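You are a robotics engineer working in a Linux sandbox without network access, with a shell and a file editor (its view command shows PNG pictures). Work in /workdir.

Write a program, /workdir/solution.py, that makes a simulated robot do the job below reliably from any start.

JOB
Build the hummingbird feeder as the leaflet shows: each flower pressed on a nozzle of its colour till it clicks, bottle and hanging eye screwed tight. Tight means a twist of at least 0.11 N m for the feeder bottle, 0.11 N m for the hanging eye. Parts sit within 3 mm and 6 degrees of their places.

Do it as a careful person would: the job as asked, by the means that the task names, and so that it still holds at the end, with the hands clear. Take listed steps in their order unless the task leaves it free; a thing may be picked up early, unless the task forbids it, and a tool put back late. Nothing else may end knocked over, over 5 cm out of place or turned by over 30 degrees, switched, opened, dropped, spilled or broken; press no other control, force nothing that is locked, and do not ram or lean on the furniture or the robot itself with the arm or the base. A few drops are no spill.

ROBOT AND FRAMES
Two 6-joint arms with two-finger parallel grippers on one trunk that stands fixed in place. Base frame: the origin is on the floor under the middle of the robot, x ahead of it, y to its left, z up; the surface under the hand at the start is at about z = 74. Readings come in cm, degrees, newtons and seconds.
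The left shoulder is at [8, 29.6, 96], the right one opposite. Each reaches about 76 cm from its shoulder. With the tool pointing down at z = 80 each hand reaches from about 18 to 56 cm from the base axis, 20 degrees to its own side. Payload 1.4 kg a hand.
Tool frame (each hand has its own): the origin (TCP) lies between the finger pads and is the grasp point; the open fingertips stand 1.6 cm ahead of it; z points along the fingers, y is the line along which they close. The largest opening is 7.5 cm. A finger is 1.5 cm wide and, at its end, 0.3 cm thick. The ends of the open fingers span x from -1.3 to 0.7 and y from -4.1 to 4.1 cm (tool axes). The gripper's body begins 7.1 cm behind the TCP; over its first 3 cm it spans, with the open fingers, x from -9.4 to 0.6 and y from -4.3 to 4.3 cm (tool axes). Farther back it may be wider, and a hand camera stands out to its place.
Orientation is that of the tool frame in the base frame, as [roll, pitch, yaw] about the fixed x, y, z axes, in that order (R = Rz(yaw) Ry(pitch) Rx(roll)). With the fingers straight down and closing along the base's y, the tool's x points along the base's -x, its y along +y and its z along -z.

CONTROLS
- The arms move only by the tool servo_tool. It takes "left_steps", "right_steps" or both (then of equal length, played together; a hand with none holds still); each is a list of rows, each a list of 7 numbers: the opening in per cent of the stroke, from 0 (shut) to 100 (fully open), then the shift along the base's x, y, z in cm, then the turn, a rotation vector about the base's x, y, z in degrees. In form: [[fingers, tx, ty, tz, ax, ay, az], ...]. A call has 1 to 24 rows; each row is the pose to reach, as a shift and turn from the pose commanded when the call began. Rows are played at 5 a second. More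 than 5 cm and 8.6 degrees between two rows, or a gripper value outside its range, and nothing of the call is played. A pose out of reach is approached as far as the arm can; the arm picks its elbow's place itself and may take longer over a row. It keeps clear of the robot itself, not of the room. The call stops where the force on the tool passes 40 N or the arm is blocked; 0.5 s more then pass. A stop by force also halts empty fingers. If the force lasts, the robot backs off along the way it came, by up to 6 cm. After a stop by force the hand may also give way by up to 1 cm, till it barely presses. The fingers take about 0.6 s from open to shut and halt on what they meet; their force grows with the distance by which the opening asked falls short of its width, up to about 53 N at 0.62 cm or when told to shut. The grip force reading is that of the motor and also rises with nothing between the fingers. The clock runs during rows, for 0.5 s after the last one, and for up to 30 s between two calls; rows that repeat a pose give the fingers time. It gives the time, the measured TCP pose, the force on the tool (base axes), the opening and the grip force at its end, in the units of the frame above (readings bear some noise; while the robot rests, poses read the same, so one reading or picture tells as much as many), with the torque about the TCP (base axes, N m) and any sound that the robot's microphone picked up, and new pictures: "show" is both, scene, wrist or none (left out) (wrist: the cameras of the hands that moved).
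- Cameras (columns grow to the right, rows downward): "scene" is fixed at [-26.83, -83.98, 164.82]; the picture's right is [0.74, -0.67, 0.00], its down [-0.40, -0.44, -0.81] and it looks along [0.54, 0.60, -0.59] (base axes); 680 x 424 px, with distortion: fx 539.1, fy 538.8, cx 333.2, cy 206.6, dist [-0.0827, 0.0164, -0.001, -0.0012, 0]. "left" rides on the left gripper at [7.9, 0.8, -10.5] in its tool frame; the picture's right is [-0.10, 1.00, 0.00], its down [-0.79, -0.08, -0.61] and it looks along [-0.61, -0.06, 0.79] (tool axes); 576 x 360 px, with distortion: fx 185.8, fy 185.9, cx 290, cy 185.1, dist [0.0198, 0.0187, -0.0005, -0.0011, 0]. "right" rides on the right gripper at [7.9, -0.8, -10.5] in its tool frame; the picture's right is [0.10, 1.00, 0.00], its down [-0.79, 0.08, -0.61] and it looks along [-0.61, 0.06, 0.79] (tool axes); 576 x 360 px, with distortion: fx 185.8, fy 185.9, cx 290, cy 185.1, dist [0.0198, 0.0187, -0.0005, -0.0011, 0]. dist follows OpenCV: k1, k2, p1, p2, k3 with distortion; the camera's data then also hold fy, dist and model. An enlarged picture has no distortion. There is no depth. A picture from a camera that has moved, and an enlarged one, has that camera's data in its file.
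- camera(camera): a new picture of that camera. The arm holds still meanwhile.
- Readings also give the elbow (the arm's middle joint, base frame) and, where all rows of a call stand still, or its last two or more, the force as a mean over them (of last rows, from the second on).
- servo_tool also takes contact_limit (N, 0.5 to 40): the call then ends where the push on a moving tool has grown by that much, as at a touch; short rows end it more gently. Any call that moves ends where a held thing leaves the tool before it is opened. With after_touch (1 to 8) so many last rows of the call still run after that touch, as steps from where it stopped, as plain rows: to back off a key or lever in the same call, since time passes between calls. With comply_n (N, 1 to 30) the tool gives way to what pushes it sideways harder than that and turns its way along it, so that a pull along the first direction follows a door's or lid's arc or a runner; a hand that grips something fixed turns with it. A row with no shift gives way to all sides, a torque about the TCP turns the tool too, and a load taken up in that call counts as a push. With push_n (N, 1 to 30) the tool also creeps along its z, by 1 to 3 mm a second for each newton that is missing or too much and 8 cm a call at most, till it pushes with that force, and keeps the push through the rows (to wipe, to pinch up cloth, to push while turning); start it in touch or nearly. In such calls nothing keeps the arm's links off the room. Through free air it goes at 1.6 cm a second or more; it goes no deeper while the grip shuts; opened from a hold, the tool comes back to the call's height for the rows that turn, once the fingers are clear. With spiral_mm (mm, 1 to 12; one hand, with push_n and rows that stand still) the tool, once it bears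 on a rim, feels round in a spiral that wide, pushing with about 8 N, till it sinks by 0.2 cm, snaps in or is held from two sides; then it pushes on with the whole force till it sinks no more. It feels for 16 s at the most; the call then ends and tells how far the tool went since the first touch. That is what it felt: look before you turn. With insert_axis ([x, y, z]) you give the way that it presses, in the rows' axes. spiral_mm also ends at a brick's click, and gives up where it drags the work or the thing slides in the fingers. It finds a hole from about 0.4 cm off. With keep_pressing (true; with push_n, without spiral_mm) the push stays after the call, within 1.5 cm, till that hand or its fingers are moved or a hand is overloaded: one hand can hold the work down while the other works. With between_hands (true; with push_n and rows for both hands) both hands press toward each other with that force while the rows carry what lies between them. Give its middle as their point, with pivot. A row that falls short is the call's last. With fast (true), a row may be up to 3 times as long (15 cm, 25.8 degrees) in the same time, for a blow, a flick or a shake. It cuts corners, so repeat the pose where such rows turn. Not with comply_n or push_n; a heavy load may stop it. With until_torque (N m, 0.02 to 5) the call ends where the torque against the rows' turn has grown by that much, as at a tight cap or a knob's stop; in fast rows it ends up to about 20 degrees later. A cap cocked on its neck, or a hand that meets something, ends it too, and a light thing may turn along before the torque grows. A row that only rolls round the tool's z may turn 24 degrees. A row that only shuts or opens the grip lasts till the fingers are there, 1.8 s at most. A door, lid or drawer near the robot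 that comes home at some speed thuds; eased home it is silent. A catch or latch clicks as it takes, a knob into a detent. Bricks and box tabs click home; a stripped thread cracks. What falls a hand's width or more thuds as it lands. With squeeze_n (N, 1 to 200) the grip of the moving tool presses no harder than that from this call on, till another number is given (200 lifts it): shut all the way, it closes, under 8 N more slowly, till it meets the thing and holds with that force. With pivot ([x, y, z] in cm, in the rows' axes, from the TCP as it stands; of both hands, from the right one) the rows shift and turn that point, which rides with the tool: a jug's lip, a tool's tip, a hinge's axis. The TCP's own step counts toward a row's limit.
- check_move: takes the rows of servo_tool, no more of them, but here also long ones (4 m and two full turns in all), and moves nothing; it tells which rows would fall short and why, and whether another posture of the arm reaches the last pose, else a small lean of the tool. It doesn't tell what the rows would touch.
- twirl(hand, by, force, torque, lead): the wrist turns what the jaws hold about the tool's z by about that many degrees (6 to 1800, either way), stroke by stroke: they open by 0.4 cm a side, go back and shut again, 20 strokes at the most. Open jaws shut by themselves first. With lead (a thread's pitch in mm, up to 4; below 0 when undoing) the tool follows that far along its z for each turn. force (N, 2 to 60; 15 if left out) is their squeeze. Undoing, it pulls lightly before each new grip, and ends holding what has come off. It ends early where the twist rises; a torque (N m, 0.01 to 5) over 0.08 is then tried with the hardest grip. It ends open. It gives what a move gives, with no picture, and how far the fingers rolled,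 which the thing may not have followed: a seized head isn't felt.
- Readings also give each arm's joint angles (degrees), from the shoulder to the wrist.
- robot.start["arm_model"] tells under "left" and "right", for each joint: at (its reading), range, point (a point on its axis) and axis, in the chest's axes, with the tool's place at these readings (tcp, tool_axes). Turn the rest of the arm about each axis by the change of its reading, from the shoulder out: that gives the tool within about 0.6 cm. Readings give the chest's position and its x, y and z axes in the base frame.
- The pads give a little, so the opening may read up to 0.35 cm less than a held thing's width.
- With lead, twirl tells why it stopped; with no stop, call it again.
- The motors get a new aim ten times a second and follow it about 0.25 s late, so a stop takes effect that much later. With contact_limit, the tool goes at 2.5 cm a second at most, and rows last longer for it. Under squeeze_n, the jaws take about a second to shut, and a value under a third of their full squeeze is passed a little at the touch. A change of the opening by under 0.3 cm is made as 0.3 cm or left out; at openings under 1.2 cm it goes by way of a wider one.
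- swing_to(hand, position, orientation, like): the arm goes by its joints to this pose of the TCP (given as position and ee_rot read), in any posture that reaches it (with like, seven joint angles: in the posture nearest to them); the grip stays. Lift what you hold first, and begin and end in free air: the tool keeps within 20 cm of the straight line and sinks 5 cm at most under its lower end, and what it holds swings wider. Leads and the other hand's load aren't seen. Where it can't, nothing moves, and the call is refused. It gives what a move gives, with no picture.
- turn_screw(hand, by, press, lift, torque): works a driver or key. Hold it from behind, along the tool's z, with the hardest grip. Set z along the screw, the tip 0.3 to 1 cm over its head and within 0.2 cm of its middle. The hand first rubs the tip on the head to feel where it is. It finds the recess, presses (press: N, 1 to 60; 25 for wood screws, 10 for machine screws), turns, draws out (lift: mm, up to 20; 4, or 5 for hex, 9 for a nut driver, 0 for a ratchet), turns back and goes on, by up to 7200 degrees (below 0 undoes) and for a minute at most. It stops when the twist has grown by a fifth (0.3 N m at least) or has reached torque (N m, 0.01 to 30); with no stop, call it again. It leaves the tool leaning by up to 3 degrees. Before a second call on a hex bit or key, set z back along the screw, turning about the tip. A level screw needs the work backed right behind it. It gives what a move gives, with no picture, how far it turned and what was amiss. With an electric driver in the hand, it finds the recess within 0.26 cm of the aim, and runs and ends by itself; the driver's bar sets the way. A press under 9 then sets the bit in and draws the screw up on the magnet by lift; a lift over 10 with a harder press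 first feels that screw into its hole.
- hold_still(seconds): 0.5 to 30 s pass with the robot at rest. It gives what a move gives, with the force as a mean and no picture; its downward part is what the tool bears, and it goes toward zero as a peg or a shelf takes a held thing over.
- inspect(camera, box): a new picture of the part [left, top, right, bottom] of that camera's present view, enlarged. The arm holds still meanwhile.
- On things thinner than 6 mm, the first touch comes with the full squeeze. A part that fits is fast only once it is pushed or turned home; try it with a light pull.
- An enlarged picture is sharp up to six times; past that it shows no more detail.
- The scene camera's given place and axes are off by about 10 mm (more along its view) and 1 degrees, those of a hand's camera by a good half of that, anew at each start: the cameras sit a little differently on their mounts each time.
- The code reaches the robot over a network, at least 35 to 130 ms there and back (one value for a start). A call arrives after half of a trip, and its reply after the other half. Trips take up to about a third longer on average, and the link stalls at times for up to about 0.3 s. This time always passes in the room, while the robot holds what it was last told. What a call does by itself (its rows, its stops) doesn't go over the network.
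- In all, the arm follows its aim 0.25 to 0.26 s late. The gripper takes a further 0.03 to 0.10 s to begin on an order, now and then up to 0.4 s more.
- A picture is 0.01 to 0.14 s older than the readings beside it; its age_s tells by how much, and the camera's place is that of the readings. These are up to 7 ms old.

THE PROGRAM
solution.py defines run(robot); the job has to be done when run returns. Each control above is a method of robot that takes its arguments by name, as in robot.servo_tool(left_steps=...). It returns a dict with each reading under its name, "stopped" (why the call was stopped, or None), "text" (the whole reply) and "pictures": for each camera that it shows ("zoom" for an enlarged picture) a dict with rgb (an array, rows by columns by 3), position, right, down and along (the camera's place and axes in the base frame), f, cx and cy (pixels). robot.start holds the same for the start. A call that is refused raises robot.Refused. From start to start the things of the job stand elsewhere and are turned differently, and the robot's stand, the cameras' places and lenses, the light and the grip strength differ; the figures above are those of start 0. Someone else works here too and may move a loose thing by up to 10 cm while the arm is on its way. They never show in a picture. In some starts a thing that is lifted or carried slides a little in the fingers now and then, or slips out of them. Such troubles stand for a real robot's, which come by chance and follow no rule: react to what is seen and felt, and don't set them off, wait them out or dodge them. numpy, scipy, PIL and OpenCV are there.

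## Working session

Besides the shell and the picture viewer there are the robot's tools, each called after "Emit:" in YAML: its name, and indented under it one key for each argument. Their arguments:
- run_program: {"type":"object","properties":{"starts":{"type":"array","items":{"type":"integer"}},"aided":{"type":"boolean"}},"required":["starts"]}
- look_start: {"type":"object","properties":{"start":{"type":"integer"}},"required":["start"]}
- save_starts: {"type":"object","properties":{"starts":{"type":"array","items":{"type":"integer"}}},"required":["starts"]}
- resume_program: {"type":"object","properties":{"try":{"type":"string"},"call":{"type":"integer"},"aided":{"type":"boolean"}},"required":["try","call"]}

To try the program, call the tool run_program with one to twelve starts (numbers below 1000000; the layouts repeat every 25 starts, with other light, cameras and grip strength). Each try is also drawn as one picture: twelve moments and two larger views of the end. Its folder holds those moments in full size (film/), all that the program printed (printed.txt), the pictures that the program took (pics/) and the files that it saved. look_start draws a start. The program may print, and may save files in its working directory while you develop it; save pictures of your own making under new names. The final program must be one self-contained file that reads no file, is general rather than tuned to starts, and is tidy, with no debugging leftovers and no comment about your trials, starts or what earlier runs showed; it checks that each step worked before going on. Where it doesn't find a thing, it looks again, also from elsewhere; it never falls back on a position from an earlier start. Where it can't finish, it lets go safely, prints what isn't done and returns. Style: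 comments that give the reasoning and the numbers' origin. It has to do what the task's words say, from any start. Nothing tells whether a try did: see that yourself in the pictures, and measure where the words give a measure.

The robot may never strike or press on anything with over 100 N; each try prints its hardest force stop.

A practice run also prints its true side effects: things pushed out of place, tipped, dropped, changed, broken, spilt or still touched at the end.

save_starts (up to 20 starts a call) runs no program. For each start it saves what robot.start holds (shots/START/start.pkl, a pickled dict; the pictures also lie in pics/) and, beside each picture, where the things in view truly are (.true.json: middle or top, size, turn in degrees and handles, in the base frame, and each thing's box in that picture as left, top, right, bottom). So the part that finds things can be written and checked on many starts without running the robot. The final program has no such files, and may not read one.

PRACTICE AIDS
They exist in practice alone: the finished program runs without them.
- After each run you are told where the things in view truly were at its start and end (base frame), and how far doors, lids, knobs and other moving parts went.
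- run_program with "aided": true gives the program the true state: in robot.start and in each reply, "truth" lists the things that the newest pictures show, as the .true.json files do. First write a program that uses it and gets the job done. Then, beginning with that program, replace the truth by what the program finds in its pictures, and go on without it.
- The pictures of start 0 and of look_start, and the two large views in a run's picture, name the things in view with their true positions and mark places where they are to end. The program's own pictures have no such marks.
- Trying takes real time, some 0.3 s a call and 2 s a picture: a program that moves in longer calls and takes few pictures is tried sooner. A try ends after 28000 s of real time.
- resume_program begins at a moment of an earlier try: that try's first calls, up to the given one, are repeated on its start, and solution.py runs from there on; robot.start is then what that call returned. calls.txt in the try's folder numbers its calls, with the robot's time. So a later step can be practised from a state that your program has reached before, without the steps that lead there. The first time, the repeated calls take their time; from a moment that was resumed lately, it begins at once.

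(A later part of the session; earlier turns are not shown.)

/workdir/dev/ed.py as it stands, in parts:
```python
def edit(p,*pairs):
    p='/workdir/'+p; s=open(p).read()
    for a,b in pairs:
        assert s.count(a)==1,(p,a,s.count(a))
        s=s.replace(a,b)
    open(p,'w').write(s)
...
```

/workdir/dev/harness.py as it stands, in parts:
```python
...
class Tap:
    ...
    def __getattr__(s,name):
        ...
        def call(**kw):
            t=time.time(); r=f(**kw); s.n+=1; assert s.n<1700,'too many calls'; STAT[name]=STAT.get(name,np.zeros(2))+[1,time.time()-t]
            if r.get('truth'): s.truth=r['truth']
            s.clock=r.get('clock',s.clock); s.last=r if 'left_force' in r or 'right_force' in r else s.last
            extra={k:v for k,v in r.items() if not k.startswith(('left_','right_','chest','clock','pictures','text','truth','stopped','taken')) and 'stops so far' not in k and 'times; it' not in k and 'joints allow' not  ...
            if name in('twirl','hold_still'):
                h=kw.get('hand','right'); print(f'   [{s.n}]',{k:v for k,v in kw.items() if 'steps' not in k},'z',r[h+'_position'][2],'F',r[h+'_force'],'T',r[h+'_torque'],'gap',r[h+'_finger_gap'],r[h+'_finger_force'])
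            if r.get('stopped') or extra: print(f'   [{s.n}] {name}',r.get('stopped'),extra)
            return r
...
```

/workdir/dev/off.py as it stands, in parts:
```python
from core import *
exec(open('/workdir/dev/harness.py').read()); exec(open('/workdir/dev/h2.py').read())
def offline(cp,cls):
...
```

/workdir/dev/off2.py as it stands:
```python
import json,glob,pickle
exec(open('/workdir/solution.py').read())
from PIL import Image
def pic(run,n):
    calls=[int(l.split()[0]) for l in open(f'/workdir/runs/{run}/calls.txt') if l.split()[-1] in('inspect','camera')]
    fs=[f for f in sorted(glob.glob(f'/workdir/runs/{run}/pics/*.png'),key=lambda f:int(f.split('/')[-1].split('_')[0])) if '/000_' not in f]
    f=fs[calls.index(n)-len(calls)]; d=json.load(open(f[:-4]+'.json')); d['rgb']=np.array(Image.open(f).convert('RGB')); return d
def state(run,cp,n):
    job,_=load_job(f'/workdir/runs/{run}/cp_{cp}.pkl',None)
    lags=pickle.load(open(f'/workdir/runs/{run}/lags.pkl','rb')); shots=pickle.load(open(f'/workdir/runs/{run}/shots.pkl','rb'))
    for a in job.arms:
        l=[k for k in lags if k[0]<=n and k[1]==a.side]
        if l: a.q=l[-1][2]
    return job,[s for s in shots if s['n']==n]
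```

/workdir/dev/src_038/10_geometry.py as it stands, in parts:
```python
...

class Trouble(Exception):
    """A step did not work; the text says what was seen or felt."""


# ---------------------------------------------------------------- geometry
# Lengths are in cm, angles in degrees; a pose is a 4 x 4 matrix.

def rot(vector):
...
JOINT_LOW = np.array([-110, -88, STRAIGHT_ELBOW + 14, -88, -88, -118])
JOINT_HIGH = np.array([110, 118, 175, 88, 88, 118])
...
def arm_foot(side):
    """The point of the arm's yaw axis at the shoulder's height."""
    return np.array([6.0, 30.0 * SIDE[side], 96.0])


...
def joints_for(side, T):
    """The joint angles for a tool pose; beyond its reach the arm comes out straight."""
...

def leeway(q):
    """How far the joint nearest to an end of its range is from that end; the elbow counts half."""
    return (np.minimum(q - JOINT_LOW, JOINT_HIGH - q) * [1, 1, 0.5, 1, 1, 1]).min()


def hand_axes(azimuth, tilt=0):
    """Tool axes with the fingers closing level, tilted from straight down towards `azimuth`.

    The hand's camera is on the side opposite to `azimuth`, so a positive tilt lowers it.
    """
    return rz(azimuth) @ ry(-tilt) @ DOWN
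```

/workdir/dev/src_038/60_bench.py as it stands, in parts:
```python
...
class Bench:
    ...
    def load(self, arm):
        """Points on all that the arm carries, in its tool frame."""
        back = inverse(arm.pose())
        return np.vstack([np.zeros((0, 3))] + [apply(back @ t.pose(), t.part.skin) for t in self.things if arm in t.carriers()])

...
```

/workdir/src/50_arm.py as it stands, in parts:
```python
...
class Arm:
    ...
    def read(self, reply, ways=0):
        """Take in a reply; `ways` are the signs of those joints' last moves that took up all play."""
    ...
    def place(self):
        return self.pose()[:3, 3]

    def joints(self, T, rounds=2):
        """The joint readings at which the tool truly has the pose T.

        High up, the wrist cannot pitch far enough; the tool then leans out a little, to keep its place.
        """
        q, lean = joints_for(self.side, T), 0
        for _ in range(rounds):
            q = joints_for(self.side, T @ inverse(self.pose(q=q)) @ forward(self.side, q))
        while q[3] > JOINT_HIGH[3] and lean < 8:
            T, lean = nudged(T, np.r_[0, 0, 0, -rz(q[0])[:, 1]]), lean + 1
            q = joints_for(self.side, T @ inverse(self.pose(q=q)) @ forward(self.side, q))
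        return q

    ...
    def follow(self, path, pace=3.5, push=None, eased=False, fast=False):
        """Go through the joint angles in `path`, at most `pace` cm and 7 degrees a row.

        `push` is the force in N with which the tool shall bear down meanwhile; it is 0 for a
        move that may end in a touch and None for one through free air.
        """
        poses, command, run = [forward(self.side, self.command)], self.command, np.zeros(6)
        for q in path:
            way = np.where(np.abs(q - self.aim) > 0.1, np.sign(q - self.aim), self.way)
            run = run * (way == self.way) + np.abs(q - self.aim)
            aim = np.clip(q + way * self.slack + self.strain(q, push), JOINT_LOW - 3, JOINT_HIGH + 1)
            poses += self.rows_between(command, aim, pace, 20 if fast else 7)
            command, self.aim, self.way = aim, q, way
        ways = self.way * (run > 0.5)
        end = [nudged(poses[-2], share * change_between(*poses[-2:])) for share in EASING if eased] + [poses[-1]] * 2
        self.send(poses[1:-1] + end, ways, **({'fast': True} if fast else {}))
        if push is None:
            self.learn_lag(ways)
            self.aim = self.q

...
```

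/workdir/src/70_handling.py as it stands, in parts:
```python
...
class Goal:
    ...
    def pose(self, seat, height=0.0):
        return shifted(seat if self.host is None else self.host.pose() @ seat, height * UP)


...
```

```bash
cd /workdir; for a in "126 645 653" "135 614 624"; do set -- $a; echo == $1; awk -v lo=$2 -v hi=$3 'match($0,/^ +\[[0-9]+\]/){n=substr($0,RSTART,RLENGTH); gsub(/[^0-9]/,"",n); if(n+0>=lo && n+0<=hi) print}' runs/038_start$1/log.txt | cut -c1-260; done
python3 - <<'E'
exec(open('/workdir/dev/off2.py').read())
import pickle
for s,lo,hi in ((126,645,653),(135,614,624)):
    L=pickle.load(open(f'/workdir/runs/038_start{s}/lags.pkl','rb'))
    for r in L:
        if lo<=r[0]<=hi: print(r[0],r[1],'q',r[2].round(1),'cmd',r[3].round(1),r[7],r[8])
for d in (28,30,32,34,36):
    for z in (97.5,100):
        print(d,z,[joints_for('right',pose(arm_foot('right')*[1,1,0]+[d,0,z],hand_axes(a)))[2:4].round(0).tolist() for a in (0,50,105)])
E
```

```text
== 126
   [645] r n5 at[30.03 -7.5  97.53] off[ 0.13 -0.17 -0.27] F[2.6, 1.7, 1.3] T[-0.06, 0.0, 0.02] g4.76  
   [646] r n3 at[30.   -7.5  97.55] off[ 0.1  -0.17 -0.25] F[1.5, 1.1, 0.1] T[-0.02, 0.06, -0.02] g0.76 {'squeeze_n': 40} 
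  [646] close_on right hanging eye slant-0 tilt1 at[30 -8 98] gap 0.76
   [647] r n4 at[29.96 -7.43 97.41] off[ 0.76 -0.27  1.62] F[4.9, 4.5, 11.1] T[-0.16, 0.25, -0.02] g0.76  
   [648] r n8 at[29.91 -7.43 97.44] off[-0.13 -0.23  2.09] F[-3.4, -2.1, 6.9] T[0.04, -0.1, 0.12] g0.76  
   [649] r n9 at[29.82 -7.4  97.38] off[-0.55  0.07  1.47] F[2.6, 3.9, 10.6] T[-0.28, 0.2, 0.05] g0.76  
   [650] r n13 at[29.94 -7.27 97.35] off[-0.32  0.72  1.51] F[2.3, 3.9, 8.8] T[-0.03, -0.16, 0.13] g0.76  
   [651] servo_tool stopped in row 11 (right hand): the force on the tool passed its limit at 40 N (the readings are from after the stop); the commanded pose is now the measured one {'stops so far': '1, the hardest at 40 N'}
   [652] servo_tool None {'stops so far': '1, the hardest at 40 N'}
   [652] r n2 at[29.58 -7.68 97.34] off[ 0.03 -0.03 -0.  ] F[-0.6, -1.5, 0.7] T[0.02, 0.02, -0.01] g0.76  
   [653] servo_tool None {'stops so far': '1, the hardest at 40 N'}
   [653] r n3 at[29.58 -7.7  97.36] off[ 0.03 -0.05  0.02] F[-4.0, -1.8, -2.4] T[-0.03, 0.06, -0.02] g1.96  
  [653] recover 
== 135
   [615] r n8 at[30.09 -7.83 97.75] off[ 0.08 -0.2  -0.3 ] F[3.3, 3.2, 1.8] T[-0.09, -0.01, 0.0] g4.75  
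   [616] r n6 at[30.22 -7.78 97.71] off[ 0.2  -0.21 -0.35] F[4.3, 2.7, 1.7] T[-0.05, 0.0, 0.01] g4.75  
   [617] r n5 at[30.19 -7.75 97.66] off[ 0.01 -0.03 -0.17] F[3.4, 1.4, 1.9] T[-0.03, 0.03, 0.01] g4.75  
   [618] r n3 at[30.17 -7.75 97.71] off[-0.01 -0.03 -0.12] F[1.7, 1.0, 1.4] T[0.07, 0.06, 0.03] g0.76 {'squeeze_n': 40} 
  [618] close_on right hanging eye slant-0 tilt0 at[30 -8 98] gap 0.76
   [619] r n5 at[30.06 -7.68 97.56] off[ 1.33 -0.64  2.86] F[0.5, -1.3, 12.9] T[0.04, 0.12, 0.01] g0.76  
   [620] r n12 at[30.18 -7.58 97.51] off[ 0.07 -0.66  3.64] F[-2.3, -2.6, 16.7] T[0.0, 0.04, 0.3] g0.76  
   [621] r n13 at[30.08 -7.56 97.54] off[-0.54  0.01  2.97] F[1.3, 3.2, 17.5] T[-0.1, -0.06, 0.29] g0.76  
   [622] servo_tool stopped in row 8 (right hand): the force on the tool passed its limit at 40 N (the readings are from after the stop); the commanded pose is now the measured one {'stops so far': '1, the hardest at 40 N'}
   [623] servo_tool None {'stops so far': '1, the hardest at 40 N'}
   [623] r n2 at[29.89 -7.71 97.68] off[ 0.03 -0.01  0.01] F[-0.2, -1.2, 0.6] T[-0.05, 0.04, 0.04] g0.78  
   [624] servo_tool None {'stops so far': '1, the hardest at 40 N'}
   [624] r n3 at[29.9  -7.73 97.68] off[ 0.04 -0.03  0.01] F[-1.8, -0.6, -0.2] T[-0.02, 0.03, -0.01] g1.97  
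  [624] recover 
645 right q [49.2 16.4 85.9 76.8  0.8 60.8] cmd [49.3 15.8 85.9 76.7  1.5 61.2] 0 slide
646 right q [49.3 16.3 86.  76.7  0.8 60.9] cmd [49.3 15.8 85.9 76.7  1.5 61.2] x close_on
647 right q [49.3 16.3 86.3 76.5  1.1 61.5] cmd [49.2 17.6 88.1 75.4  3.9 61.6] 10 stroke
648 right q [45.2 21.5 79.3 78.9  1.4 23.5] cmd [44.5 24.1 80.8 76.8  2.7 23. ] 10 stroke
649 right q [ 40.1  21.5  79.6  78.6   1.8 -13.5] cmd [ 39.5  22.6  81.4  76.    1.3 -14. ] 10 stroke
650 right q [ 35.9  17.6  84.9  77.1   1.9 -50.4] cmd [ 35.4  18.2  87.4  75.3   0.1 -51.8] 10 stroke
652 right q [ 34.   11.4  92.9  75.8   2.2 -81.8] cmd [ 34.1  11.4  92.9  75.8   2.2 -81.9] 0 relax
653 right q [ 34.   11.4  92.8  75.8   2.2 -81.6] cmd [ 34.1  11.4  92.9  75.8   2.2 -81.9] x let_go
615 right q [49.4 15.8 86.4 78.  -1.5 62.7] cmd [49.4 15.1 86.5 77.6 -1.  63. ] None settle
616 right q [49.1 15.9 86.3 77.8 -1.  63.6] cmd [49.5 15.1 86.4 77.6 -0.9 63.2] None settle
617 right q [49.2 15.5 87.  77.1 -1.3 63.5] cmd [49.5 15.1 87.1 76.9 -1.6 63.2] 0 slide
618 right q [49.2 15.5 86.9 77.3 -1.2 63.4] cmd [49.5 15.1 87.1 76.9 -1.6 63.2] x close_on
619 right q [49.2 15.5 87.  77.2 -0.8 63.6] cmd [49.5 18.8 89.1 76.1  3.6 63.6] 18 stroke
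620 right q [45.9 21.3 79.6 79.3 -0.9 27.3] cmd [45.3 25.9 81.8 75.9  1.5 24.8] 18 stroke
621 right q [ 41.1  22.4  78.   79.8  -1.  -10.3] cmd [ 40.4  25.3  81.   76.   -1.2 -12.3] 18 stroke
623 right q [ 38.6  20.5  80.3  79.5  -1.  -30. ] cmd [ 38.7  20.6  80.2  79.6  -1.  -29.9] 0 relax
624 right q [ 38.6  20.5  80.3  79.5  -1.  -29.9] cmd [ 38.7  20.6  80.2  79.6  -1.  -29.9] x let_go
28 97.5 [[93.0, 75.0], [97.0, 75.0], [106.0, 74.0]]
28 100 [[87.0, 81.0], [91.0, 81.0], [100.0, 80.0]]
30 97.5 [[88.0, 77.0], [92.0, 76.0], [101.0, 74.0]]
30 100 [[82.0, 82.0], [86.0, 81.0], [96.0, 80.0]]
32 97.5 [[82.0, 78.0], [86.0, 77.0], [96.0, 75.0]]
32 100 [[75.0, 84.0], [80.0, 83.0], [91.0, 81.0]]
34 97.5 [[75.0, 80.0], [80.0, 79.0], [91.0, 76.0]]
34 100 [[68.0, 86.0], [73.0, 84.0], [85.0, 82.0]]
36 97.5 [[67.0, 82.0], [73.0, 81.0], [86.0, 77.0]]
36 100 [[60.0, 89.0], [66.0, 87.0], [79.0, 83.0]]
```

```bash
cd /workdir; ls runs/038_start126; grep -n "^ *65[01]\b" runs/038_start126/calls.txt | cut -c1-1500; grep -n "^ *62[12]\b" runs/038_start135/calls.txt | cut -c1-1500; dev/sm 038_start126 "STEP hanging" 200 | head -60
```

```text
calls.txt
cp_ant_cup.pkl
cp_basin.pkl
cp_bottle.pkl
cp_cover.pkl
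cp_finding_the_parts.pkl
cp_hanging_eye.pkl
cp_hood.pkl
cp_white_flower_1.pkl
cp_white_flower_2.pkl
cp_white_flower_3.pkl
cp_yellow_flower_1.pkl
cp_yellow_flower_2.pkl
cp_yellow_flower_3.pkl
film
film.png
lags.pkl
log.txt
ov
pics
printed.txt
shots.pkl
solution.py
650:650 1042.0 s servo_tool
651:651 1044.7 s servo_tool
621:621 1079.7 s servo_tool
622:622 1081.9 s servo_tool
STEP hanging eye call 520 clock 809.3
  [520] pick right hanging eye slant87 tilt20 at[ 44 -16  76]
  [527] close_on right hanging eye slant87 tilt20 at[ 44 -16  76] gap 2.26
  [531] carry right  q[ 13  -8 155 -45  71  16] tilt86 slid[-0.12  0.01 -0.01  1.62  0.28  0.28]
  [541] align right    off[0.03 0.04 0.74] err[-0.01  0.35  0.04] tilt1
  [547] touch_on right    True off[-0.04  0.05  0.02] F[-4.0, 1.0, 1.0] err[-0.08  0.24  0.02] tilt0
  [554] height_of right hanging eye 0.69 err[-0.06  0.23 -0.12] tilt0
  [554] regrip right hanging eye
  [560] close_on right hanging eye slant-0 tilt1 at[30 -7 98] gap 0.76
  [565] stroke right hanging eye bottle  push10 [0.08, 0.06] z97.96 1092/63
  [565] regrip right hanging eye
  [572] close_on right hanging eye slant0 tilt1 at[30 -7 98] gap 0.76
  [580] stroke right hanging eye bottle  push10 [0.05, 0.05, 0.06, 0.09, 0.01] z97.69 1092/245
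  [580] regrip right hanging eye
  [588] close_on right hanging eye slant0 tilt1 at[30 -7 98] gap 0.76
  [596] stroke right hanging eye bottle  push10 [0.06, 0.09, 0.06, 0.05, 0.05] z97.78 1092/427
  [596] regrip right hanging eye
  [602] close_on right hanging eye slant-0 tilt1 at[30 -8 98] gap 0.76
  [610] stroke right hanging eye bottle  push10 [0.08, 0.02, 0.1, 0.06, 0.07] z97.71 1092/602
  [610] regrip right hanging eye
  [617] close_on right hanging eye slant-0 tilt1 at[30 -8 98] gap 0.76
  [625] stroke right hanging eye bottle  push10 [0.04, 0.07, 0.07, 0.09, 0.05] z97.76 1092/784
  [625] regrip right hanging eye
  [632] close_on right hanging eye slant0 tilt1 at[30 -8 98] gap 0.76
  [640] stroke right hanging eye bottle  push10 [0.05, 0.06, 0.03, 0.07, 0.07] z97.36 1092/966
  [640] regrip right hanging eye
  [646] close_on right hanging eye slant-0 tilt1 at[30 -8 98] gap 0.76
   [651] servo_tool stopped in row 11 (right hand): the force on the tool passed its limit at 40 N (the readings are from after the stop); the commanded pose is now the measured one {'stops so far': '
hanging eye: the right hand was stopped: stopped in row 11 (right hand): the force on the tool passed its limit at 40 N (the readings are from after the stop); the commanded pose is now the measured o
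  [653] recover 
  [657] regrip right hanging eye
  [666] close_on right hanging eye slant-0 tilt0 at[30 -8 97] gap 0.76
  [674] stroke right hanging eye bottle  push10 [0.15, 0.17, 0.18, 0.17, 0.19] z97.35 1092/1169
  [674] regrip right hanging eye
  [680] close_on right hanging eye slant-0 tilt0 at[29 -9 98] gap 0.76
  [688] stroke right hanging eye bottle  push18 [0.28, 0.25, 0.24, 0.26, 0.2] z97.34 1092/1351
  [688] tighten right hanging eye bottle twist 0.190
  [694] height_of right hanging eye -0.09 err[-0.03  0.19 -0.09] tilt0
END left: [] calls 696 clock 1122.0
stat {'route': [60.0, 6.0], 'servo_tool': [473.0, 2900.0], 'inspect': [140.0, 196.0], 'fit': [1014.0, 68.0], 'camera': [83.0, 115.0]} real 3324
```

```bash
cd /workdir; grep -h "servo_tool stopped\|servo_tool [a-z]" runs/03[5-9]*/log.txt runs/04*/log.txt | sed 's/^ *\[[0-9]*\] //; s/row [0-9]*/row N/; s/{.*//' | sort | uniq -c | sort -rn | cut -c1-260; dev/tb 038 200 | cut -c1-200
```

```text
      7 servo_tool stopped in row N (left hand): the held thing left the tool; the commanded pose is now the measured one 
      3 servo_tool stopped in row N (left hand): the force on the tool passed its limit at 40 N (the readings are from after the stop); the commanded pose is now the measured one 
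      2 servo_tool stopped in row N (right hand): the force on the tool passed its limit at 40 N (the readings are from after the stop); the commanded pose is now the measured one 
      1 servo_tool stopped in row N (right hand): the held thing left the tool; the commanded pose is now the measured one 
      1 servo_tool stopped in row N (left hand): the arm was blocked (hand on something outside); the commanded pose is now the measured one 
== 038_start125
cover: the cover is not where it was
  [281] draw left white flower  
white flower 3: the white flower is not where it was
bottle: the right hand did not get where it should
   [376] servo_tool None {'right hand out of reach, approached as far as the arm can': 'row 11 (row 11: joint 4 at its end (1 is at the shoulder); short by 1.2 cm and 6.0 degrees)'}
bottle: the fingers met something beside the bottle
   [388] servo_tool None {'right hand out of reach, approached as far as the arm can': 'row 2 (row 2: joint 4 at its end (1 is at the shoulder); short by 0.5 cm and 1.0 degrees)'}
   [390] servo_tool None {'right hand out of reach, approached as far as the arm can': 'row 1 (row 1: joint 4 at its end (1 is at the shoulder); short by 1.0 cm and 1.0 degrees)'}
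bottle: the right hand did not get where it should
   [393] servo_tool None {'right hand out of reach, approached as far as the arm can': 'row 4 (row 4: joint 4 at its end (1 is at the shoulder); short by 1.8 cm and 6.0 degrees)'}
bottle: the right hand did not get where it should
bottle: the right hand did not get where it should
   [399] servo_tool None {'right hand out of reach, approached as far as the arm can': 'row 4 (row 4: joint 4 at its end (1 is at the shoulder); short by 2.0 cm and 1.0 degrees)'}
bottle: the right hand did not get where it should
bottle: the bottle is not where it was
  [584] tighten right bottle basin twist 0.210
  [794] tighten right hanging eye bottle twist 0.200
END left: [] calls 802 clock 1337.9
== 038_start126
cover: the cover is not where it was
  [453] tighten right bottle basin twist 0.160
hanging eye: the right hand was stopped: stopped in row 11 (right hand): the force on the tool passed its limit at 40 N (the readings are from after the stop); the commanded pose is now the measured o
  [688] tighten right hanging eye bottle twist 0.190
END left: [] calls 696 clock 1122.0
== 038_start127
  [178] draw left yellow flower  
yellow flower 3: the yellow flower is not where it was
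  [193] draw left yellow flower  
yellow flower 3: the yellow flower is not where it was
  [198] draw left yellow flower  
yellow flower 3: the yellow flower is not where it was
  [211] draw left yellow flower  
yellow flower 3: the yellow flower is not where it was
  [217] draw left yellow flower  
yellow flower 3: the yellow flower is not where it was
  [221] draw left yellow flower  
yellow flower 3: the yellow flower is not where it was
  [225] draw left yellow flower  
yellow flower 3: the yellow flower is not where it was
  [231] draw left yellow flower  
yellow flower 3: the yellow flower is not where it was
END left: ['yellow flower 3', 'white flower 1', 'white flower 2', 'white flower 3', 'bottle', 'hood', 'ant cup', 'hanging eye'] calls 237 clock 389.9
== 038_start128
basin: the bottle did not stay where it was set down
  cover turned 195
yellow flower 3: the feeder stands otherwise than it did
  [199] put_away left
  cover turned 230
yellow flower 3: the feeder stands otherwise than it did
  [235] put_away left
  [509] tighten right bottle basin twist 0.165
  [709] tighten right hanging eye bottle twist 0.200
END left: [] calls 717 clock 1172.8
== 038_start129
   [368] servo_tool stopped in row 5 (right hand): the held thing left the tool; the commanded pose is now the measured one {}
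bottle: the right hand was stopped: stopped in row 5 (right hand): the held thing left the tool; the commanded pose is now the measured one
  [372] put_away right
bottle: the right hand did not get where it should
  [500] tighten right bottle basin twist 0.190
  [696] tighten right hanging eye bottle twist 0.175
END left: [] calls 705 clock 1188.8
== 038_start131
  [213] press_on left    False off[-0.15 -0.07  0.65] F[-0.2, -0.6, 7.9] 
  [246] press_on left    False off[-0.23 -0.05  0.7 ] F[-1.5, 1.6, 4.8] 
  [283] press_on left    False off[-0.14  0.42 -1.21] F[-1.4, 4.3, 28.3] 
  cover turned 286
   [298] servo_tool None {'left hand out of reach, approached as far as the arm can': 'row 2 (row 2: joint 4 at its end (1 is at the shoulder); short by 0.8 cm and 1.0 degrees)'}
   [326] servo_tool stopped in row 1 (left hand): the arm was blocked (hand on something outside); the commanded pose is now the measured one {'stops so far': 1}
yellow flower 3: the left hand was stopped: stopped in row 1 (left hand): the arm was blocked (hand on something outside); the commanded pose is now the measured one
   [327] servo_tool None {'stops so far': 1}
   [328] servo_tool None {'stops so far': 1}
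   [329] servo_tool None {'stops so far': 1}
  [330] put_away left
   [331] servo_tool None {'stops so far': 1}
   [334] servo_tool None {'stops so far': 1}
   [335] servo_tool None {'stops so far': 1}
   [336] servo_tool None {'stops so far': 1}
   [337] servo_tool None {'stops so far': 1}
   [338] servo_tool None {'stops so far': 1}
   [341] servo_tool None {'stops so far': 1}
  cover turned 342
   [343] servo_tool None {'stops so far': 1}
   [345] servo_tool None {'stops so far': 1}
   [346] servo_tool None {'stops so far': 1}
   [347] servo_tool None {'stops so far': 1}
   [348] servo_tool None {'stops so far': 1}
   [349] servo_tool None {'stops so far': 1}
   [351] servo_tool None {'stops so far': 1}
   [355] servo_tool None {'stops so far': 1}
   [356] servo_tool None {'stops so far': 1}
   [357] servo_tool None {'stops so far': 1}
   [358] servo_tool None {'stops so far': 1}
   [363] servo_tool None {'stops so far': 1}
   [364] servo_tool None {'stops so far': 1}
   [365] servo_tool None {'stops so far': 1}
   [368] servo_tool None {'stops so far': 1}
   [370] servo_tool None {'stops so far': 1}
   [372] servo_tool None {'stops so far': 1}
   [373] servo_tool None {'stops so far': 1}
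   [374] servo_tool None {'stops so far': 1}
   [375] servo_tool None {'stops so far': 1}
   [376] servo_tool None {'stops so far': 1}
   [377] servo_tool None {'stops so far': 1}
   [378] servo_tool None {'stops so far': 1}
   [380] servo_tool None {'stops so far': 1}
   [381] servo_tool None {'stops so far': 1}
   [385] servo_tool None {'stops so far': 1}
   [386] servo_tool None {'stops so far': 1}
   [387] servo_tool None {'stops so far': 1}
   [388] servo_tool None {'stops so far': 1}
   [393] servo_tool None {'stops so far': 1}
   [394] servo_tool None {'stops so far': 1}
   [395] servo_tool None {'stops so far': 1}
   [398] servo_tool None {'stops so far': 1}
   [400] servo_tool None {'stops so far': 1}
   [402] servo_tool None {'stops so far': 1}
   [403] servo_tool None {'stops so far': 1}
   [404] servo_tool None {'stops so far': 1}
   [405] servo_tool None {'stops so far': 1}
   [406] servo_tool None {'stops so far': 1}
   [408] servo_tool None {'stops so far': 1}
   [412] servo_tool None {'stops so far': 1}
   [416] servo_tool None {'stops so far': 1}
   [420] servo_tool None {'stops so far': 1}
   [422] servo_tool None {'stops so far': 1}
   [423] servo_tool None {'stops so far': 1}
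   [424] servo_tool None {'stops so far': 1}
   [427] servo_tool None {'stops so far': 1}
   [429] servo_tool None {'stops so far': 1}
   [431] servo_tool None {'stops so far': 1}
   [432] servo_tool None {'stops so far': 1}
   [433] servo_tool None {'stops so far': 1}
   [434] servo_tool None {'stops so far': 1}
   [435] servo_tool None {'stops so far': 1}
   [436] servo_tool None {'stops so far': 1}
   [437] servo_tool None {'stops so far': 1}
   [439] servo_tool None {'stops so far': 1}
   [440] servo_tool None {'stops so far': 1}
   [444] servo_tool None {'stops so far': 1}
   [445] servo_tool None {'stops so far': 1}
   [446] servo_tool None {'stops so far': 1}
   [447] servo_tool None {'stops so far': 1}
   [451] servo_tool None {'stops so far': 1}
   [452] servo_tool None {'stops so far': 1}
   [453] servo_tool None {'stops so far': 1}
   [454] servo_tool None {'stops so far': 1}
   [458] servo_tool None {'stops so far': 1}
   [460] servo_tool None {'stops so far': 1}
   [461] servo_tool None {'stops so far': 1}
   [462] servo_tool None {'stops so far': 1}
   [465] servo_tool None {'stops so far': 1}
   [466] servo_tool None {'stops so far': 1}
   [467] servo_tool None {'stops so far': 1}
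   [469] servo_tool None {'stops so far': 1}
   [471] servo_tool None {'stops so far': 1}
   [472] servo_tool None {'stops so far': 1}
   [473] servo_tool None {'stops so far': 1}
   [474] servo_tool None {'stops so far': 1}
   [476] servo_tool None {'stops so far': 1}
   [477] servo_tool None {'stops so far': 1}
   [480] servo_tool None {'stops so far': 1}
   [481] servo_tool None {'stops so far': 1}
   [482] servo_tool None {'stops so far': 1}
   [483] servo_tool None {'stops so far': 1}
   [484] servo_tool None {'stops so far': 1}
   [486] servo_tool None {'stops so far': 1}
   [487] servo_tool None {'stops so far': 1}
   [488] servo_tool None {'stops so far': 1}
   [489] servo_tool None {'stops so far': 1}
   [491] servo_tool None {'stops so far': 1}
   [493] servo_tool None {'stops so far': 1}
   [494] servo_tool None {'stops so far': 1}
   [495] servo_tool None {'stops so far': 1}
   [496] servo_tool None {'stops so far': 1}
   [498] servo_tool None {'stops so far': 1}
   [502] servo_tool None {'stops so far': 1}
   [503] servo_tool None {'stops so far': 1}
   [504] servo_tool None {'stops so far': 1}
   [505] servo_tool None {'stops so far': 1}
   [509] servo_tool None {'stops so far': 1}
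   [513] servo_tool None {'stops so far': 1}
   [514] servo_tool None {'stops so far': 1}
   [515] servo_tool None {'stops so far': 1}
   [518] servo_tool None {'stops so far': 1}
   [519] servo_tool None {'stops so far': 1}
   [520] servo_tool None {'stops so far': 1}
   [521] servo_tool None {'stops so far': 1}
   [526] servo_tool None {'stops so far': 1}
   [527] servo_tool None {'stops so far': 1}
   [528] servo_tool None {'stops so far': 1}
   [529] servo_tool None {'stops so far': 1}
   [531] servo_tool None {'stops so far': 1}
   [532] servo_tool None {'stops so far': 1}
   [533] servo_tool None {'stops so far': 1}
   [534] servo_tool None {'stops so far': 1}
   [535] servo_tool None {'stops so far': 1}
   [536] servo_tool None {'stops so far': 1}
   [537] servo_tool None {'stops so far': 1}
   [538] servo_tool None {'stops so far': 1}
   [539] servo_tool None {'stops so far': 1}
   [540] servo_tool None {'stops so far': 1}
   [541] servo_tool None {'stops so far': 1}
   [542] servo_tool None {'stops so far': 1}
   [543] servo_tool None {'stops so far': 1}
   [544] servo_tool None {'stops so far': 1}
   [546] servo_tool None {'stops so far': 1}
   [547] servo_tool None {'stops so far': 1}
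   [548] servo_tool None {'stops so far': 1}
   [549] servo_tool None {'stops so far': 1}
   [550] servo_tool None {'stops so far': 1}
   [551] servo_tool None {'stops so far': 1}
   [552] servo_tool None {'stops so far': 1}
   [553] servo_tool None {'stops so far': 1}
   [554] servo_tool None {'stops so far': 1}
   [555] servo_tool None {'stops so far': 1}
   [556] servo_tool None {'stops so far': 1}
   [557] servo_tool None {'stops so far': 1}
   [558] servo_tool None {'stops so far': 1}
   [560] servo_tool None {'stops so far': 1}
   [561] servo_tool None {'stops so far': 1}
   [562] servo_tool None {'stops so far': 1}
   [563] servo_tool None {'stops so far': 1}
   [564] servo_tool None {'stops so far': 1}
   [565] servo_tool None {'stops so far': 1}
   [566] servo_tool None {'stops so far': 1}
   [567] servo_tool None {'stops so far': 1}
   [568] servo_tool None {'stops so far': 1}
   [569] servo_tool None {'stops so far': 1}
   [570] servo_tool None {'stops so far': 1}
   [571] servo_tool None {'stops so far': 1}
   [572] servo_tool None {'stops so far': 1}
   [574] servo_tool None {'stops so far': 1}
   [575] servo_tool None {'stops so far': 1}
   [576] servo_tool None {'stops so far': 1}
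   [577] servo_tool None {'stops so far': 1}
   [578] servo_tool None {'stops so far': 1}
   [579] servo_tool None {'stops so far': 1}
   [580] servo_tool None {'stops so far': 1}
   [581] servo_tool None {'stops so far': 1}
   [582] servo_tool None {'stops so far': 1}
   [583] servo_tool None {'stops so far': 1}
   [584] servo_tool None {'stops so far': 1}
   [585] servo_tool None {'stops so far': 1}
   [586] servo_tool None {'stops so far': 1}
   [587] servo_tool None {'stops so far': 1}
   [589] servo_tool None {'stops so far': 1}
   [590] servo_tool None {'stops so far': 1}
   [591] servo_tool None {'stops so far': 1}
   [592] servo_tool None {'stops so far': 1}
   [593] servo_tool None {'stops so far': 1}
   [594] servo_tool None {'stops so far': 1}
   [595] servo_tool None {'stops so far': 1}
   [596] servo_tool None {'stops so far': 1}
   [597] servo_tool None {'stops so far': 1}
   [598] servo_tool None {'stops so far': 1}
   [599] servo_tool None {'stops so far': 1}
   [600] servo_tool None {'stops so far': 1}
   [601] servo_tool None {'stops so far': 1}
  [601] tighten right bottle basin twist 0.170
   [602] servo_tool None {'stops so far': 1}
   [603] servo_tool None {'stops so far': 1}
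   [608] servo_tool None {'stops so far': 1}
   [610] servo_tool None {'stops so far': 1}
   [612] servo_tool None {'stops so far': 1}
   [613] servo_tool None {'stops so far': 1}
   [614] servo_tool None {'stops so far': 1}
   [615] servo_tool None {'stops so far': 1}
   [616] servo_tool None {'stops so far': 1}
   [617] servo_tool None {'stops so far': 1}
   [619] servo_tool None {'stops so far': 1}
   [623] servo_tool None {'stops so far': 1}
   [627] servo_tool None {'stops so far': 1}
   [628] servo_tool None {'stops so far': 1}
   [629] servo_tool None {'stops so far': 1}
   [630] servo_tool None {'stops so far': 1}
   [631] servo_tool None {'stops so far': 1}
   [636] servo_tool None {'stops so far': 1}
   [638] servo_tool None {'stops so far': 1}
   [640] servo_tool None {'stops so far': 1}
   [641] servo_tool None {'stops so far': 1}
   [642] servo_tool None {'stops so far': 1}
   [643] servo_tool None {'stops so far': 1}
   [644] servo_tool None {'stops so far': 1}
   [645] servo_tool None {'stops so far': 1}
   [646] servo_tool None {'stops so far': 1}
   [648] servo_tool None {'stops so far': 1}
   [652] servo_tool None {'stops so far': 1}
   [653] servo_tool None {'stops so far': 1}
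   [654] servo_tool None {'stops so far': 1}
   [655] servo_tool None {'stops so far': 1}
   [659] servo_tool None {'stops so far': 1}
   [660] servo_tool None {'stops so far': 1}
   [661] servo_tool None {'stops so far': 1}
   [662] servo_tool None {'stops so far': 1}
   [663] servo_tool None {'stops so far': 1}
   [664] servo_tool None {'stops so far': 1}
   [665] servo_tool None {'stops so far': 1}
   [670] servo_tool None {'stops so far': 1}
   [671] servo_tool None {'stops so far': 1}
   [673] servo_tool None {'stops so far': 1}
   [675] servo_tool None {'stops so far': 1}
   [676] servo_tool None {'stops so far': 1}
   [677] servo_tool None {'stops so far': 1}
   [678] servo_tool None {'stops so far': 1}
   [679] servo_tool None {'stops so far': 1}
   [681] servo_tool None {'stops so far': 1}
   [682] servo_tool None {'stops so far': 1}
   [686] servo_tool None {'stops so far': 1}
   [687] servo_tool None {'stops so far': 1}
   [688] servo_tool None {'stops so far': 1}
   [692] servo_tool None {'stops so far': 1}
   [693] servo_tool None {'stops so far': 1}
   [694] servo_tool None {'stops so far': 1}
   [697] servo_tool None {'stops so far': 1}
   [698] servo_tool None {'stops so far': 1}
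   [699] servo_tool None {'stops so far': 1}
   [700] servo_tool None {'stops so far': 1}
   [705] servo_tool None {'stops so far': 1}
   [706] servo_tool None {'stops so far': 1}
   [708] servo_tool None {'right hand out of reach, approached as far as the arm can': 'row 1 (row 1: joint 4 at its end (1 is at the shoulder); short by 1.3 cm and 1.0 degrees)', 'stops so far': 1}
   [709] servo_tool None {'right hand out of reach, approached as far as the arm can': 'row 2 (row 2: joint 4 at its end (1 is at the shoulder); short by 0.9 cm and 0.0 degrees)', 'stops so far': 1}
   [710] servo_tool None {'right hand out of reach, approached as far as the arm can': 'row 1 (row 1: joint 4 at its end (1 is at the shoulder); short by 0.7 cm and 1.0 degrees)', 'stops so far': 1}
   [711] servo_tool None {'right hand out of reach, approached as far as the arm can': 'row 1 (row 1: joint 4 at its end (1 is at the shoulder); short by 0.4 cm and 0.0 degrees)', 'stops so far': 1}
   [712] servo_tool None {'stops so far': 1}
   [713] servo_tool None {'stops so far': 1}
hanging eye: the fingers met something beside the hanging eye
   [714] servo_tool None {'stops so far': 1}
   [715] servo_tool None {'stops so far': 1}
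   [716] servo_tool None {'stops so far': 1}
   [718] servo_tool None {'stops so far': 1}
   [720] servo_tool None {'right hand out of reach, approached as far as the arm can': 'row 1 (row 1: joint 4 at its end (1 is at the shoulder); short by 0.4 cm and 1.0 degrees)', 'stops so far': 1}
   [721] servo_tool None {'right hand out of reach, approached as far as the arm can': 'row 1 (row 1: joint 4 at its end (1 is at the shoulder); short by 0.3 cm and 1.0 degrees)', 'stops so far': 1}
   [722] servo_tool None {'stops so far': 1}
   [723] servo_tool None {'right hand out of reach, approached as far as the arm can': 'row 2 (row 2: joint 4 at its end (1 is at the shoulder); short by 0.8 cm and 0.0 degrees)', 'stops so far': 1}
   [725] servo_tool None {'stops so far': 1}
   [726] servo_tool None {'stops so far': 1}
   [727] servo_tool None {'stops so far': 1}
   [728] servo_tool None {'stops so far': 1}
   [730] servo_tool None {'stops so far': 1}
   [731] servo_tool None {'right hand out of reach, approached as far as the arm can': 'row 2 (row 2: joint 4 at its end (1 is at the shoulder); short by 0.8 cm and 0.0 degrees)', 'stops so far': 1}
   [732] servo_tool None {'stops so far': 1}
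   [733] servo_tool None {'stops so far': 1}
   [734] servo_tool None {'stops so far': 1}
   [735] servo_tool None {'stops so far': 1}
   [736] servo_tool None {'stops so far': 1}
   [737] servo_tool None {'stops so far': 1}
   [738] servo_tool None {'stops so far': 1}
   [739] servo_tool None {'stops so far': 1}
   [740] servo_tool None {'stops so far': 1}
   [741] servo_tool None {'right hand out of reach, approached as far as the arm can': 'row 4 (row 4: joint 4 at its end (1 is at the shoulder); short by 0.3 cm and 4.0 degrees)', 'stops so far': 1}
   [742] servo_tool None {'stops so far': 1}
   [743] servo_tool None {'right hand out of reach, approached as far as the arm can': 'row 4 (row 4: joint 4 at its end (1 is at the shoulder); short by 0.4 cm and 3.0 degrees)', 'stops so far': 1}
   [744] servo_tool None {'stops so far': 1}
   [745] servo_tool None {'stops so far': 1}
   [746] servo_tool None {'stops so far': 1}
   [748] servo_tool None {'stops so far': 1}
   [749] servo_tool None {'stops so far': 1}
   [750] servo_tool None {'stops so far': 1}
   [751] servo_tool None {'stops so far': 1}
   [752] servo_tool None {'stops so far': 1}
   [753] servo_tool None {'stops so far': 1}
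   [754] servo_tool None {'stops so far': 1}
   [755] servo_tool None {'stops so far': 1}
   [756] servo_tool None {'stops so far': 1}
   [757] servo_tool None {'stops so far': 1}
   [758] servo_tool None {'stops so far': 1}
   [759] servo_tool None {'stops so far': 1}
   [760] servo_tool None {'stops so far': 1}
   [761] servo_tool None {'stops so far': 1}
   [762] servo_tool None {'stops so far': 1}
   [763] servo_tool None {'stops so far': 1}
   [764] servo_tool None {'stops so far': 1}
   [766] servo_tool None {'stops so far': 1}
   [767] servo_tool None {'stops so far': 1}
   [768] servo_tool None {'stops so far': 1}
   [769] servo_tool None {'stops so far': 1}
   [770] servo_tool None {'stops so far': 1}
   [771] servo_tool None {'stops so far': 1}
   [772] servo_tool None {'stops so far': 1}
   [773] servo_tool None {'stops so far': 1}
   [774] servo_tool None {'stops so far': 1}
   [775] servo_tool None {'stops so far': 1}
   [776] servo_tool None {'stops so far': 1}
   [777] servo_tool None {'stops so far': 1}
   [778] servo_tool None {'stops so far': 1}
   [780] servo_tool None {'stops so far': 1}
   [781] servo_tool None {'stops so far': 1}
   [782] servo_tool None {'stops so far': 1}
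   [783] servo_tool None {'stops so far': 1}
   [784] servo_tool None {'stops so far': 1}
   [785] servo_tool None {'stops so far': 1}
   [786] servo_tool None {'stops so far': 1}
   [787] servo_tool None {'stops so far': 1}
   [788] servo_tool None {'stops so far': 1}
   [789] servo_tool None {'stops so far': 1}
   [790] servo_tool None {'stops so far': 1}
   [791] servo_tool None {'stops so far': 1}
   [792] servo_tool None {'stops so far': 1}
   [794] servo_tool None {'stops so far': 1}
   [795] servo_tool None {'stops so far': 1}
   [796] servo_tool None {'stops so far': 1}
   [797] servo_tool None {'stops so far': 1}
   [798] servo_tool None {'stops so far': 1}
   [799] servo_tool None {'stops so far': 1}
   [800] servo_tool None {'stops so far': 1}
   [801] servo_tool None {'stops so far': 1}
   [802] servo_tool None {'stops so far': 1}
   [803] servo_tool None {'stops so far': 1}
   [804] servo_tool None {'stops so far': 1}
   [805] servo_tool None {'stops so far': 1}
   [806] servo_tool None {'stops so far': 1}
   [808] servo_tool None {'stops so far': 1}
   [809] servo_tool None {'stops so far': 1}
   [810] servo_tool None {'stops so far': 1}
   [811] servo_tool None {'stops so far': 1}
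   [812] servo_tool None {'stops so far': 1}
   [813] servo_tool None {'stops so far': 1}
   [814] servo_tool None {'stops so far': 1}
   [815] servo_tool None {'stops so far': 1}
   [816] servo_tool None {'stops so far': 1}
   [817] servo_tool None {'stops so far': 1}
   [818] servo_tool None {'stops so far': 1}
   [819] servo_tool None {'stops so far': 1}
   [820] servo_tool None {'stops so far': 1}
   [822] servo_tool None {'stops so far': 1}
   [823] servo_tool None {'stops so far': 1}
   [824] servo_tool None {'stops so far': 1}
   [825] servo_tool None {'stops so far': 1}
   [826] servo_tool None {'stops so far': 1}
   [827] servo_tool None {'stops so far': 1}
   [828] servo_tool None {'stops so far': 1}
   [829] servo_tool None {'stops so far': 1}
   [830] servo_tool None {'stops so far': 1}
   [831] servo_tool None {'stops so far': 1}
   [832] servo_tool None {'stops so far': 1}
  [832] tighten right hanging eye bottle twist 0.150
   [833] servo_tool None {'stops so far': 1}
   [834] servo_tool None {'stops so far': 1}
   [839] servo_tool None {'stops so far': 1}
END left: [] calls 840 clock 1365.8
== 038_start132
  [186] draw left yellow flower  
yellow flower 3: the yellow flower is not where it was
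  [475] tighten right bottle basin twist 0.200
   [580] servo_tool None {'right hand out of reach, approached as far as the arm can': 'row 1 (row 1: joint 4 at its end (1 is at the shoulder); short by 1.0 cm and 2.0 degrees)'}
   [581] servo_tool None {'right hand out of reach, approached as far as the arm can': 'row 1 (row 1: joint 4 at its end (1 is at the shoulder); short by 0.8 cm and 1.0 degrees)'}
   [582] servo_tool None {'right hand out of reach, approached as far as the arm can': 'row 1 (row 1: joint 4 at its end (1 is at the shoulder); short by 0.8 cm and 1.0 degrees)'}
   [583] servo_tool None {'right hand out of reach, approached as far as the arm can': 'row 1 (row 1: joint 4 at its end (1 is at the shoulder); short by 0.6 cm and 0.0 degrees)'}
   [585] servo_tool None {'right hand out of reach, approached as far as the arm can': 'row 1 (row 1: joint 4 at its end (1 is at the shoulder); short by 0.6 cm and 1.0 degrees)'}
   [586] servo_tool None {'right hand out of reach, approached as far as the arm can': 'row 1 (row 1: joint 4 at its end (1 is at the shoulder); short by 0.3 cm and 0.0 degrees)'}
   [587] servo_tool None {'right hand out of reach, approached as far as the arm can': 'row 1 (row 1: joint 4 at its end (1 is at the shoulder); short by 0.3 cm and 0.0 degrees)'}
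   [588] servo_tool None {'right hand out of reach, approached as far as the arm can': 'row 1 (row 1: joint 4 at its end (1 is at the shoulder); short by 0.3 cm and 0.0 degrees)'}
   [591] servo_tool None {'right hand out of reach, approached as far as the arm can': 'row 1 (row 1: joint 4 at its end (1 is at the shoulder); short by 0.5 cm and 0.0 degrees)'}
  [700] tighten right hanging eye bottle twist 0.200
END left: [] calls 709 clock 1156.3
== 038_start133
  [440] tighten right bottle basin twist 0.220
  [652] tighten right hanging eye bottle twist 0.210
END left: [] calls 660 clock 1086.0
== 038_start134
  cover turned 99
bottle: the bottle is not where it was
bottle: the bottle did not stay where it was set down
  [530] tighten right bottle basin twist 0.195
  [626] touch_on right    False off[-0.94  0.29 -0.24] F[4.6, 1.1, 2.0] err[ 0.03 -0.04 -0.24] tilt1
  [748] tighten right hanging eye bottle twist 0.180
END left: [] calls 756 clock 1303.6
== 038_start135
  [423] tighten right bottle basin twist 0.180
hanging eye: the right hand was stopped: stopped in row 8 (right hand): the force on the tool passed its limit at 40 N (the readings are from after the stop); the commanded pose is now the measured on
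  [639] tighten right hanging eye bottle twist 0.175
END left: [] calls 647 clock 1116.7
== 038_start136
cover: the cover is not where its grasp was planned
bottle: the right hand did not get where it should
bottle: the bottle did not stay where it was set down
bottle: the bottle did not stay where it was set down
bottle: the fingers closed to 4.6 cm on the bottle
  [506] tighten right bottle basin twist 0.160
  [539] slip_on right    False off[1.09 1.27 4.74] F[-1.0, 0.7, 8.1] 
  [761] tighten right hanging eye bottle twist 0.200
END left: [] calls 769 clock 1246.9
```

```bash
cd /workdir; python3 - <<'E'
import sys; sys.path.insert(0,'dev')
from ed import *
edit('dev/harness.py',("and 'stops so far' not in k and","and 'stops so far' not in k and 'stops so far' not in str(v) and"))
s=open('dev/tb').read().replace("stops so far.: .[0-9].*}$","None {.stops so far[^}]*}$"); open('dev/tb','w').write(s)
s=open('dev/sm').read().replace("stops so far.: .[0-9].*}$","None {.stops so far[^}]*}$"); open('dev/sm','w').write(s)
edit('src/10_geometry.py',
('''class Trouble(Exception):
    """A step did not work; the text says what was seen or felt."""
''','''class Trouble(Exception):
    """A step did not work; the text says what was seen or felt."""


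class Blocked(Trouble):
    """A move through what was taken for free air ended far from its aim."""
'''),
('''def leeway(q):
    """How far the joint nearest to an end of its range is from that end; the elbow counts half."""
    return (np.minimum(q - JOINT_LOW, JOINT_HIGH - q) * [1, 1, 0.5, 1, 1, 1]).min()
''','''def highest(q):
    """The joints' upper ends; towards full stretch, the wrist's pitch comes to its end at a lower reading."""
    return JOINT_HIGH - [0, 0, 0, 0.25 * max(0, 70 - q[2]), 0, 0]


def leeway(q):
    """How far the joint nearest to an end of its range is from that end; the elbow counts half."""
    return (np.minimum(q - JOINT_LOW, highest(q) - q) * [1, 1, 0.5, 1, 1, 1]).min()
'''))
edit('src/50_arm.py',
('''        High up, the wrist cannot pitch far enough; the tool then leans out a little, to keep its place.
''','''        High up or far out, wrist or elbow come to their ends; the tool then leans out a little, to keep its place.
'''),
("        while q[3] > JOINT_HIGH[3] and lean < 8:","        while lean < most_lean and (q[3] > highest(q)[3] - 2 or q[2] < JOINT_LOW[2]):"),
("    def joints(self, T, rounds=2):","    def joints(self, T, rounds=2, most_lean=10):"),
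("JOINT_LOW - 3, JOINT_HIGH + 1)","JOINT_LOW - 3, JOINT_HIGH - 0.4)"),
)
E
grep -n "joints(" src/*.py | grep -v "def \|joints_for"
```

```text
src/50_arm.py:191:        return [self.joints(nudged(start, change * (k + 1) / count)) for k in range(count)]
src/50_arm.py:199:            q = self.joints(T)
src/50_arm.py:200:            way = np.where(self.joints(shifted(T, onward)) >= q, 1, -1)
src/60_bench.py:173:        start, goal, ends = arm.q, arm.joints(T), [arm.pose(), T]
src/70_handling.py:133:            spare = min(leeway(arm.joints(T, 1)) for T in poses)
src/70_handling.py:207:            if miss > 2.5 or min(leeway(arm.joints(T)) for T in (grasp.T, hover)) < -1:
src/70_handling.py:220:        if length(arm.place - above[:3, 3]) > 3 and leeway(arm.joints(above)) > 0:
src/80_assembly.py:184:            q = arm.joints(pose(axis, rz(step * k)) @ pose(-axis) @ T)
src/80_assembly.py:193:            options = [(arm.joints(grasp.T)[5], grasp) for grasp in grasps(thing, [0])]
```

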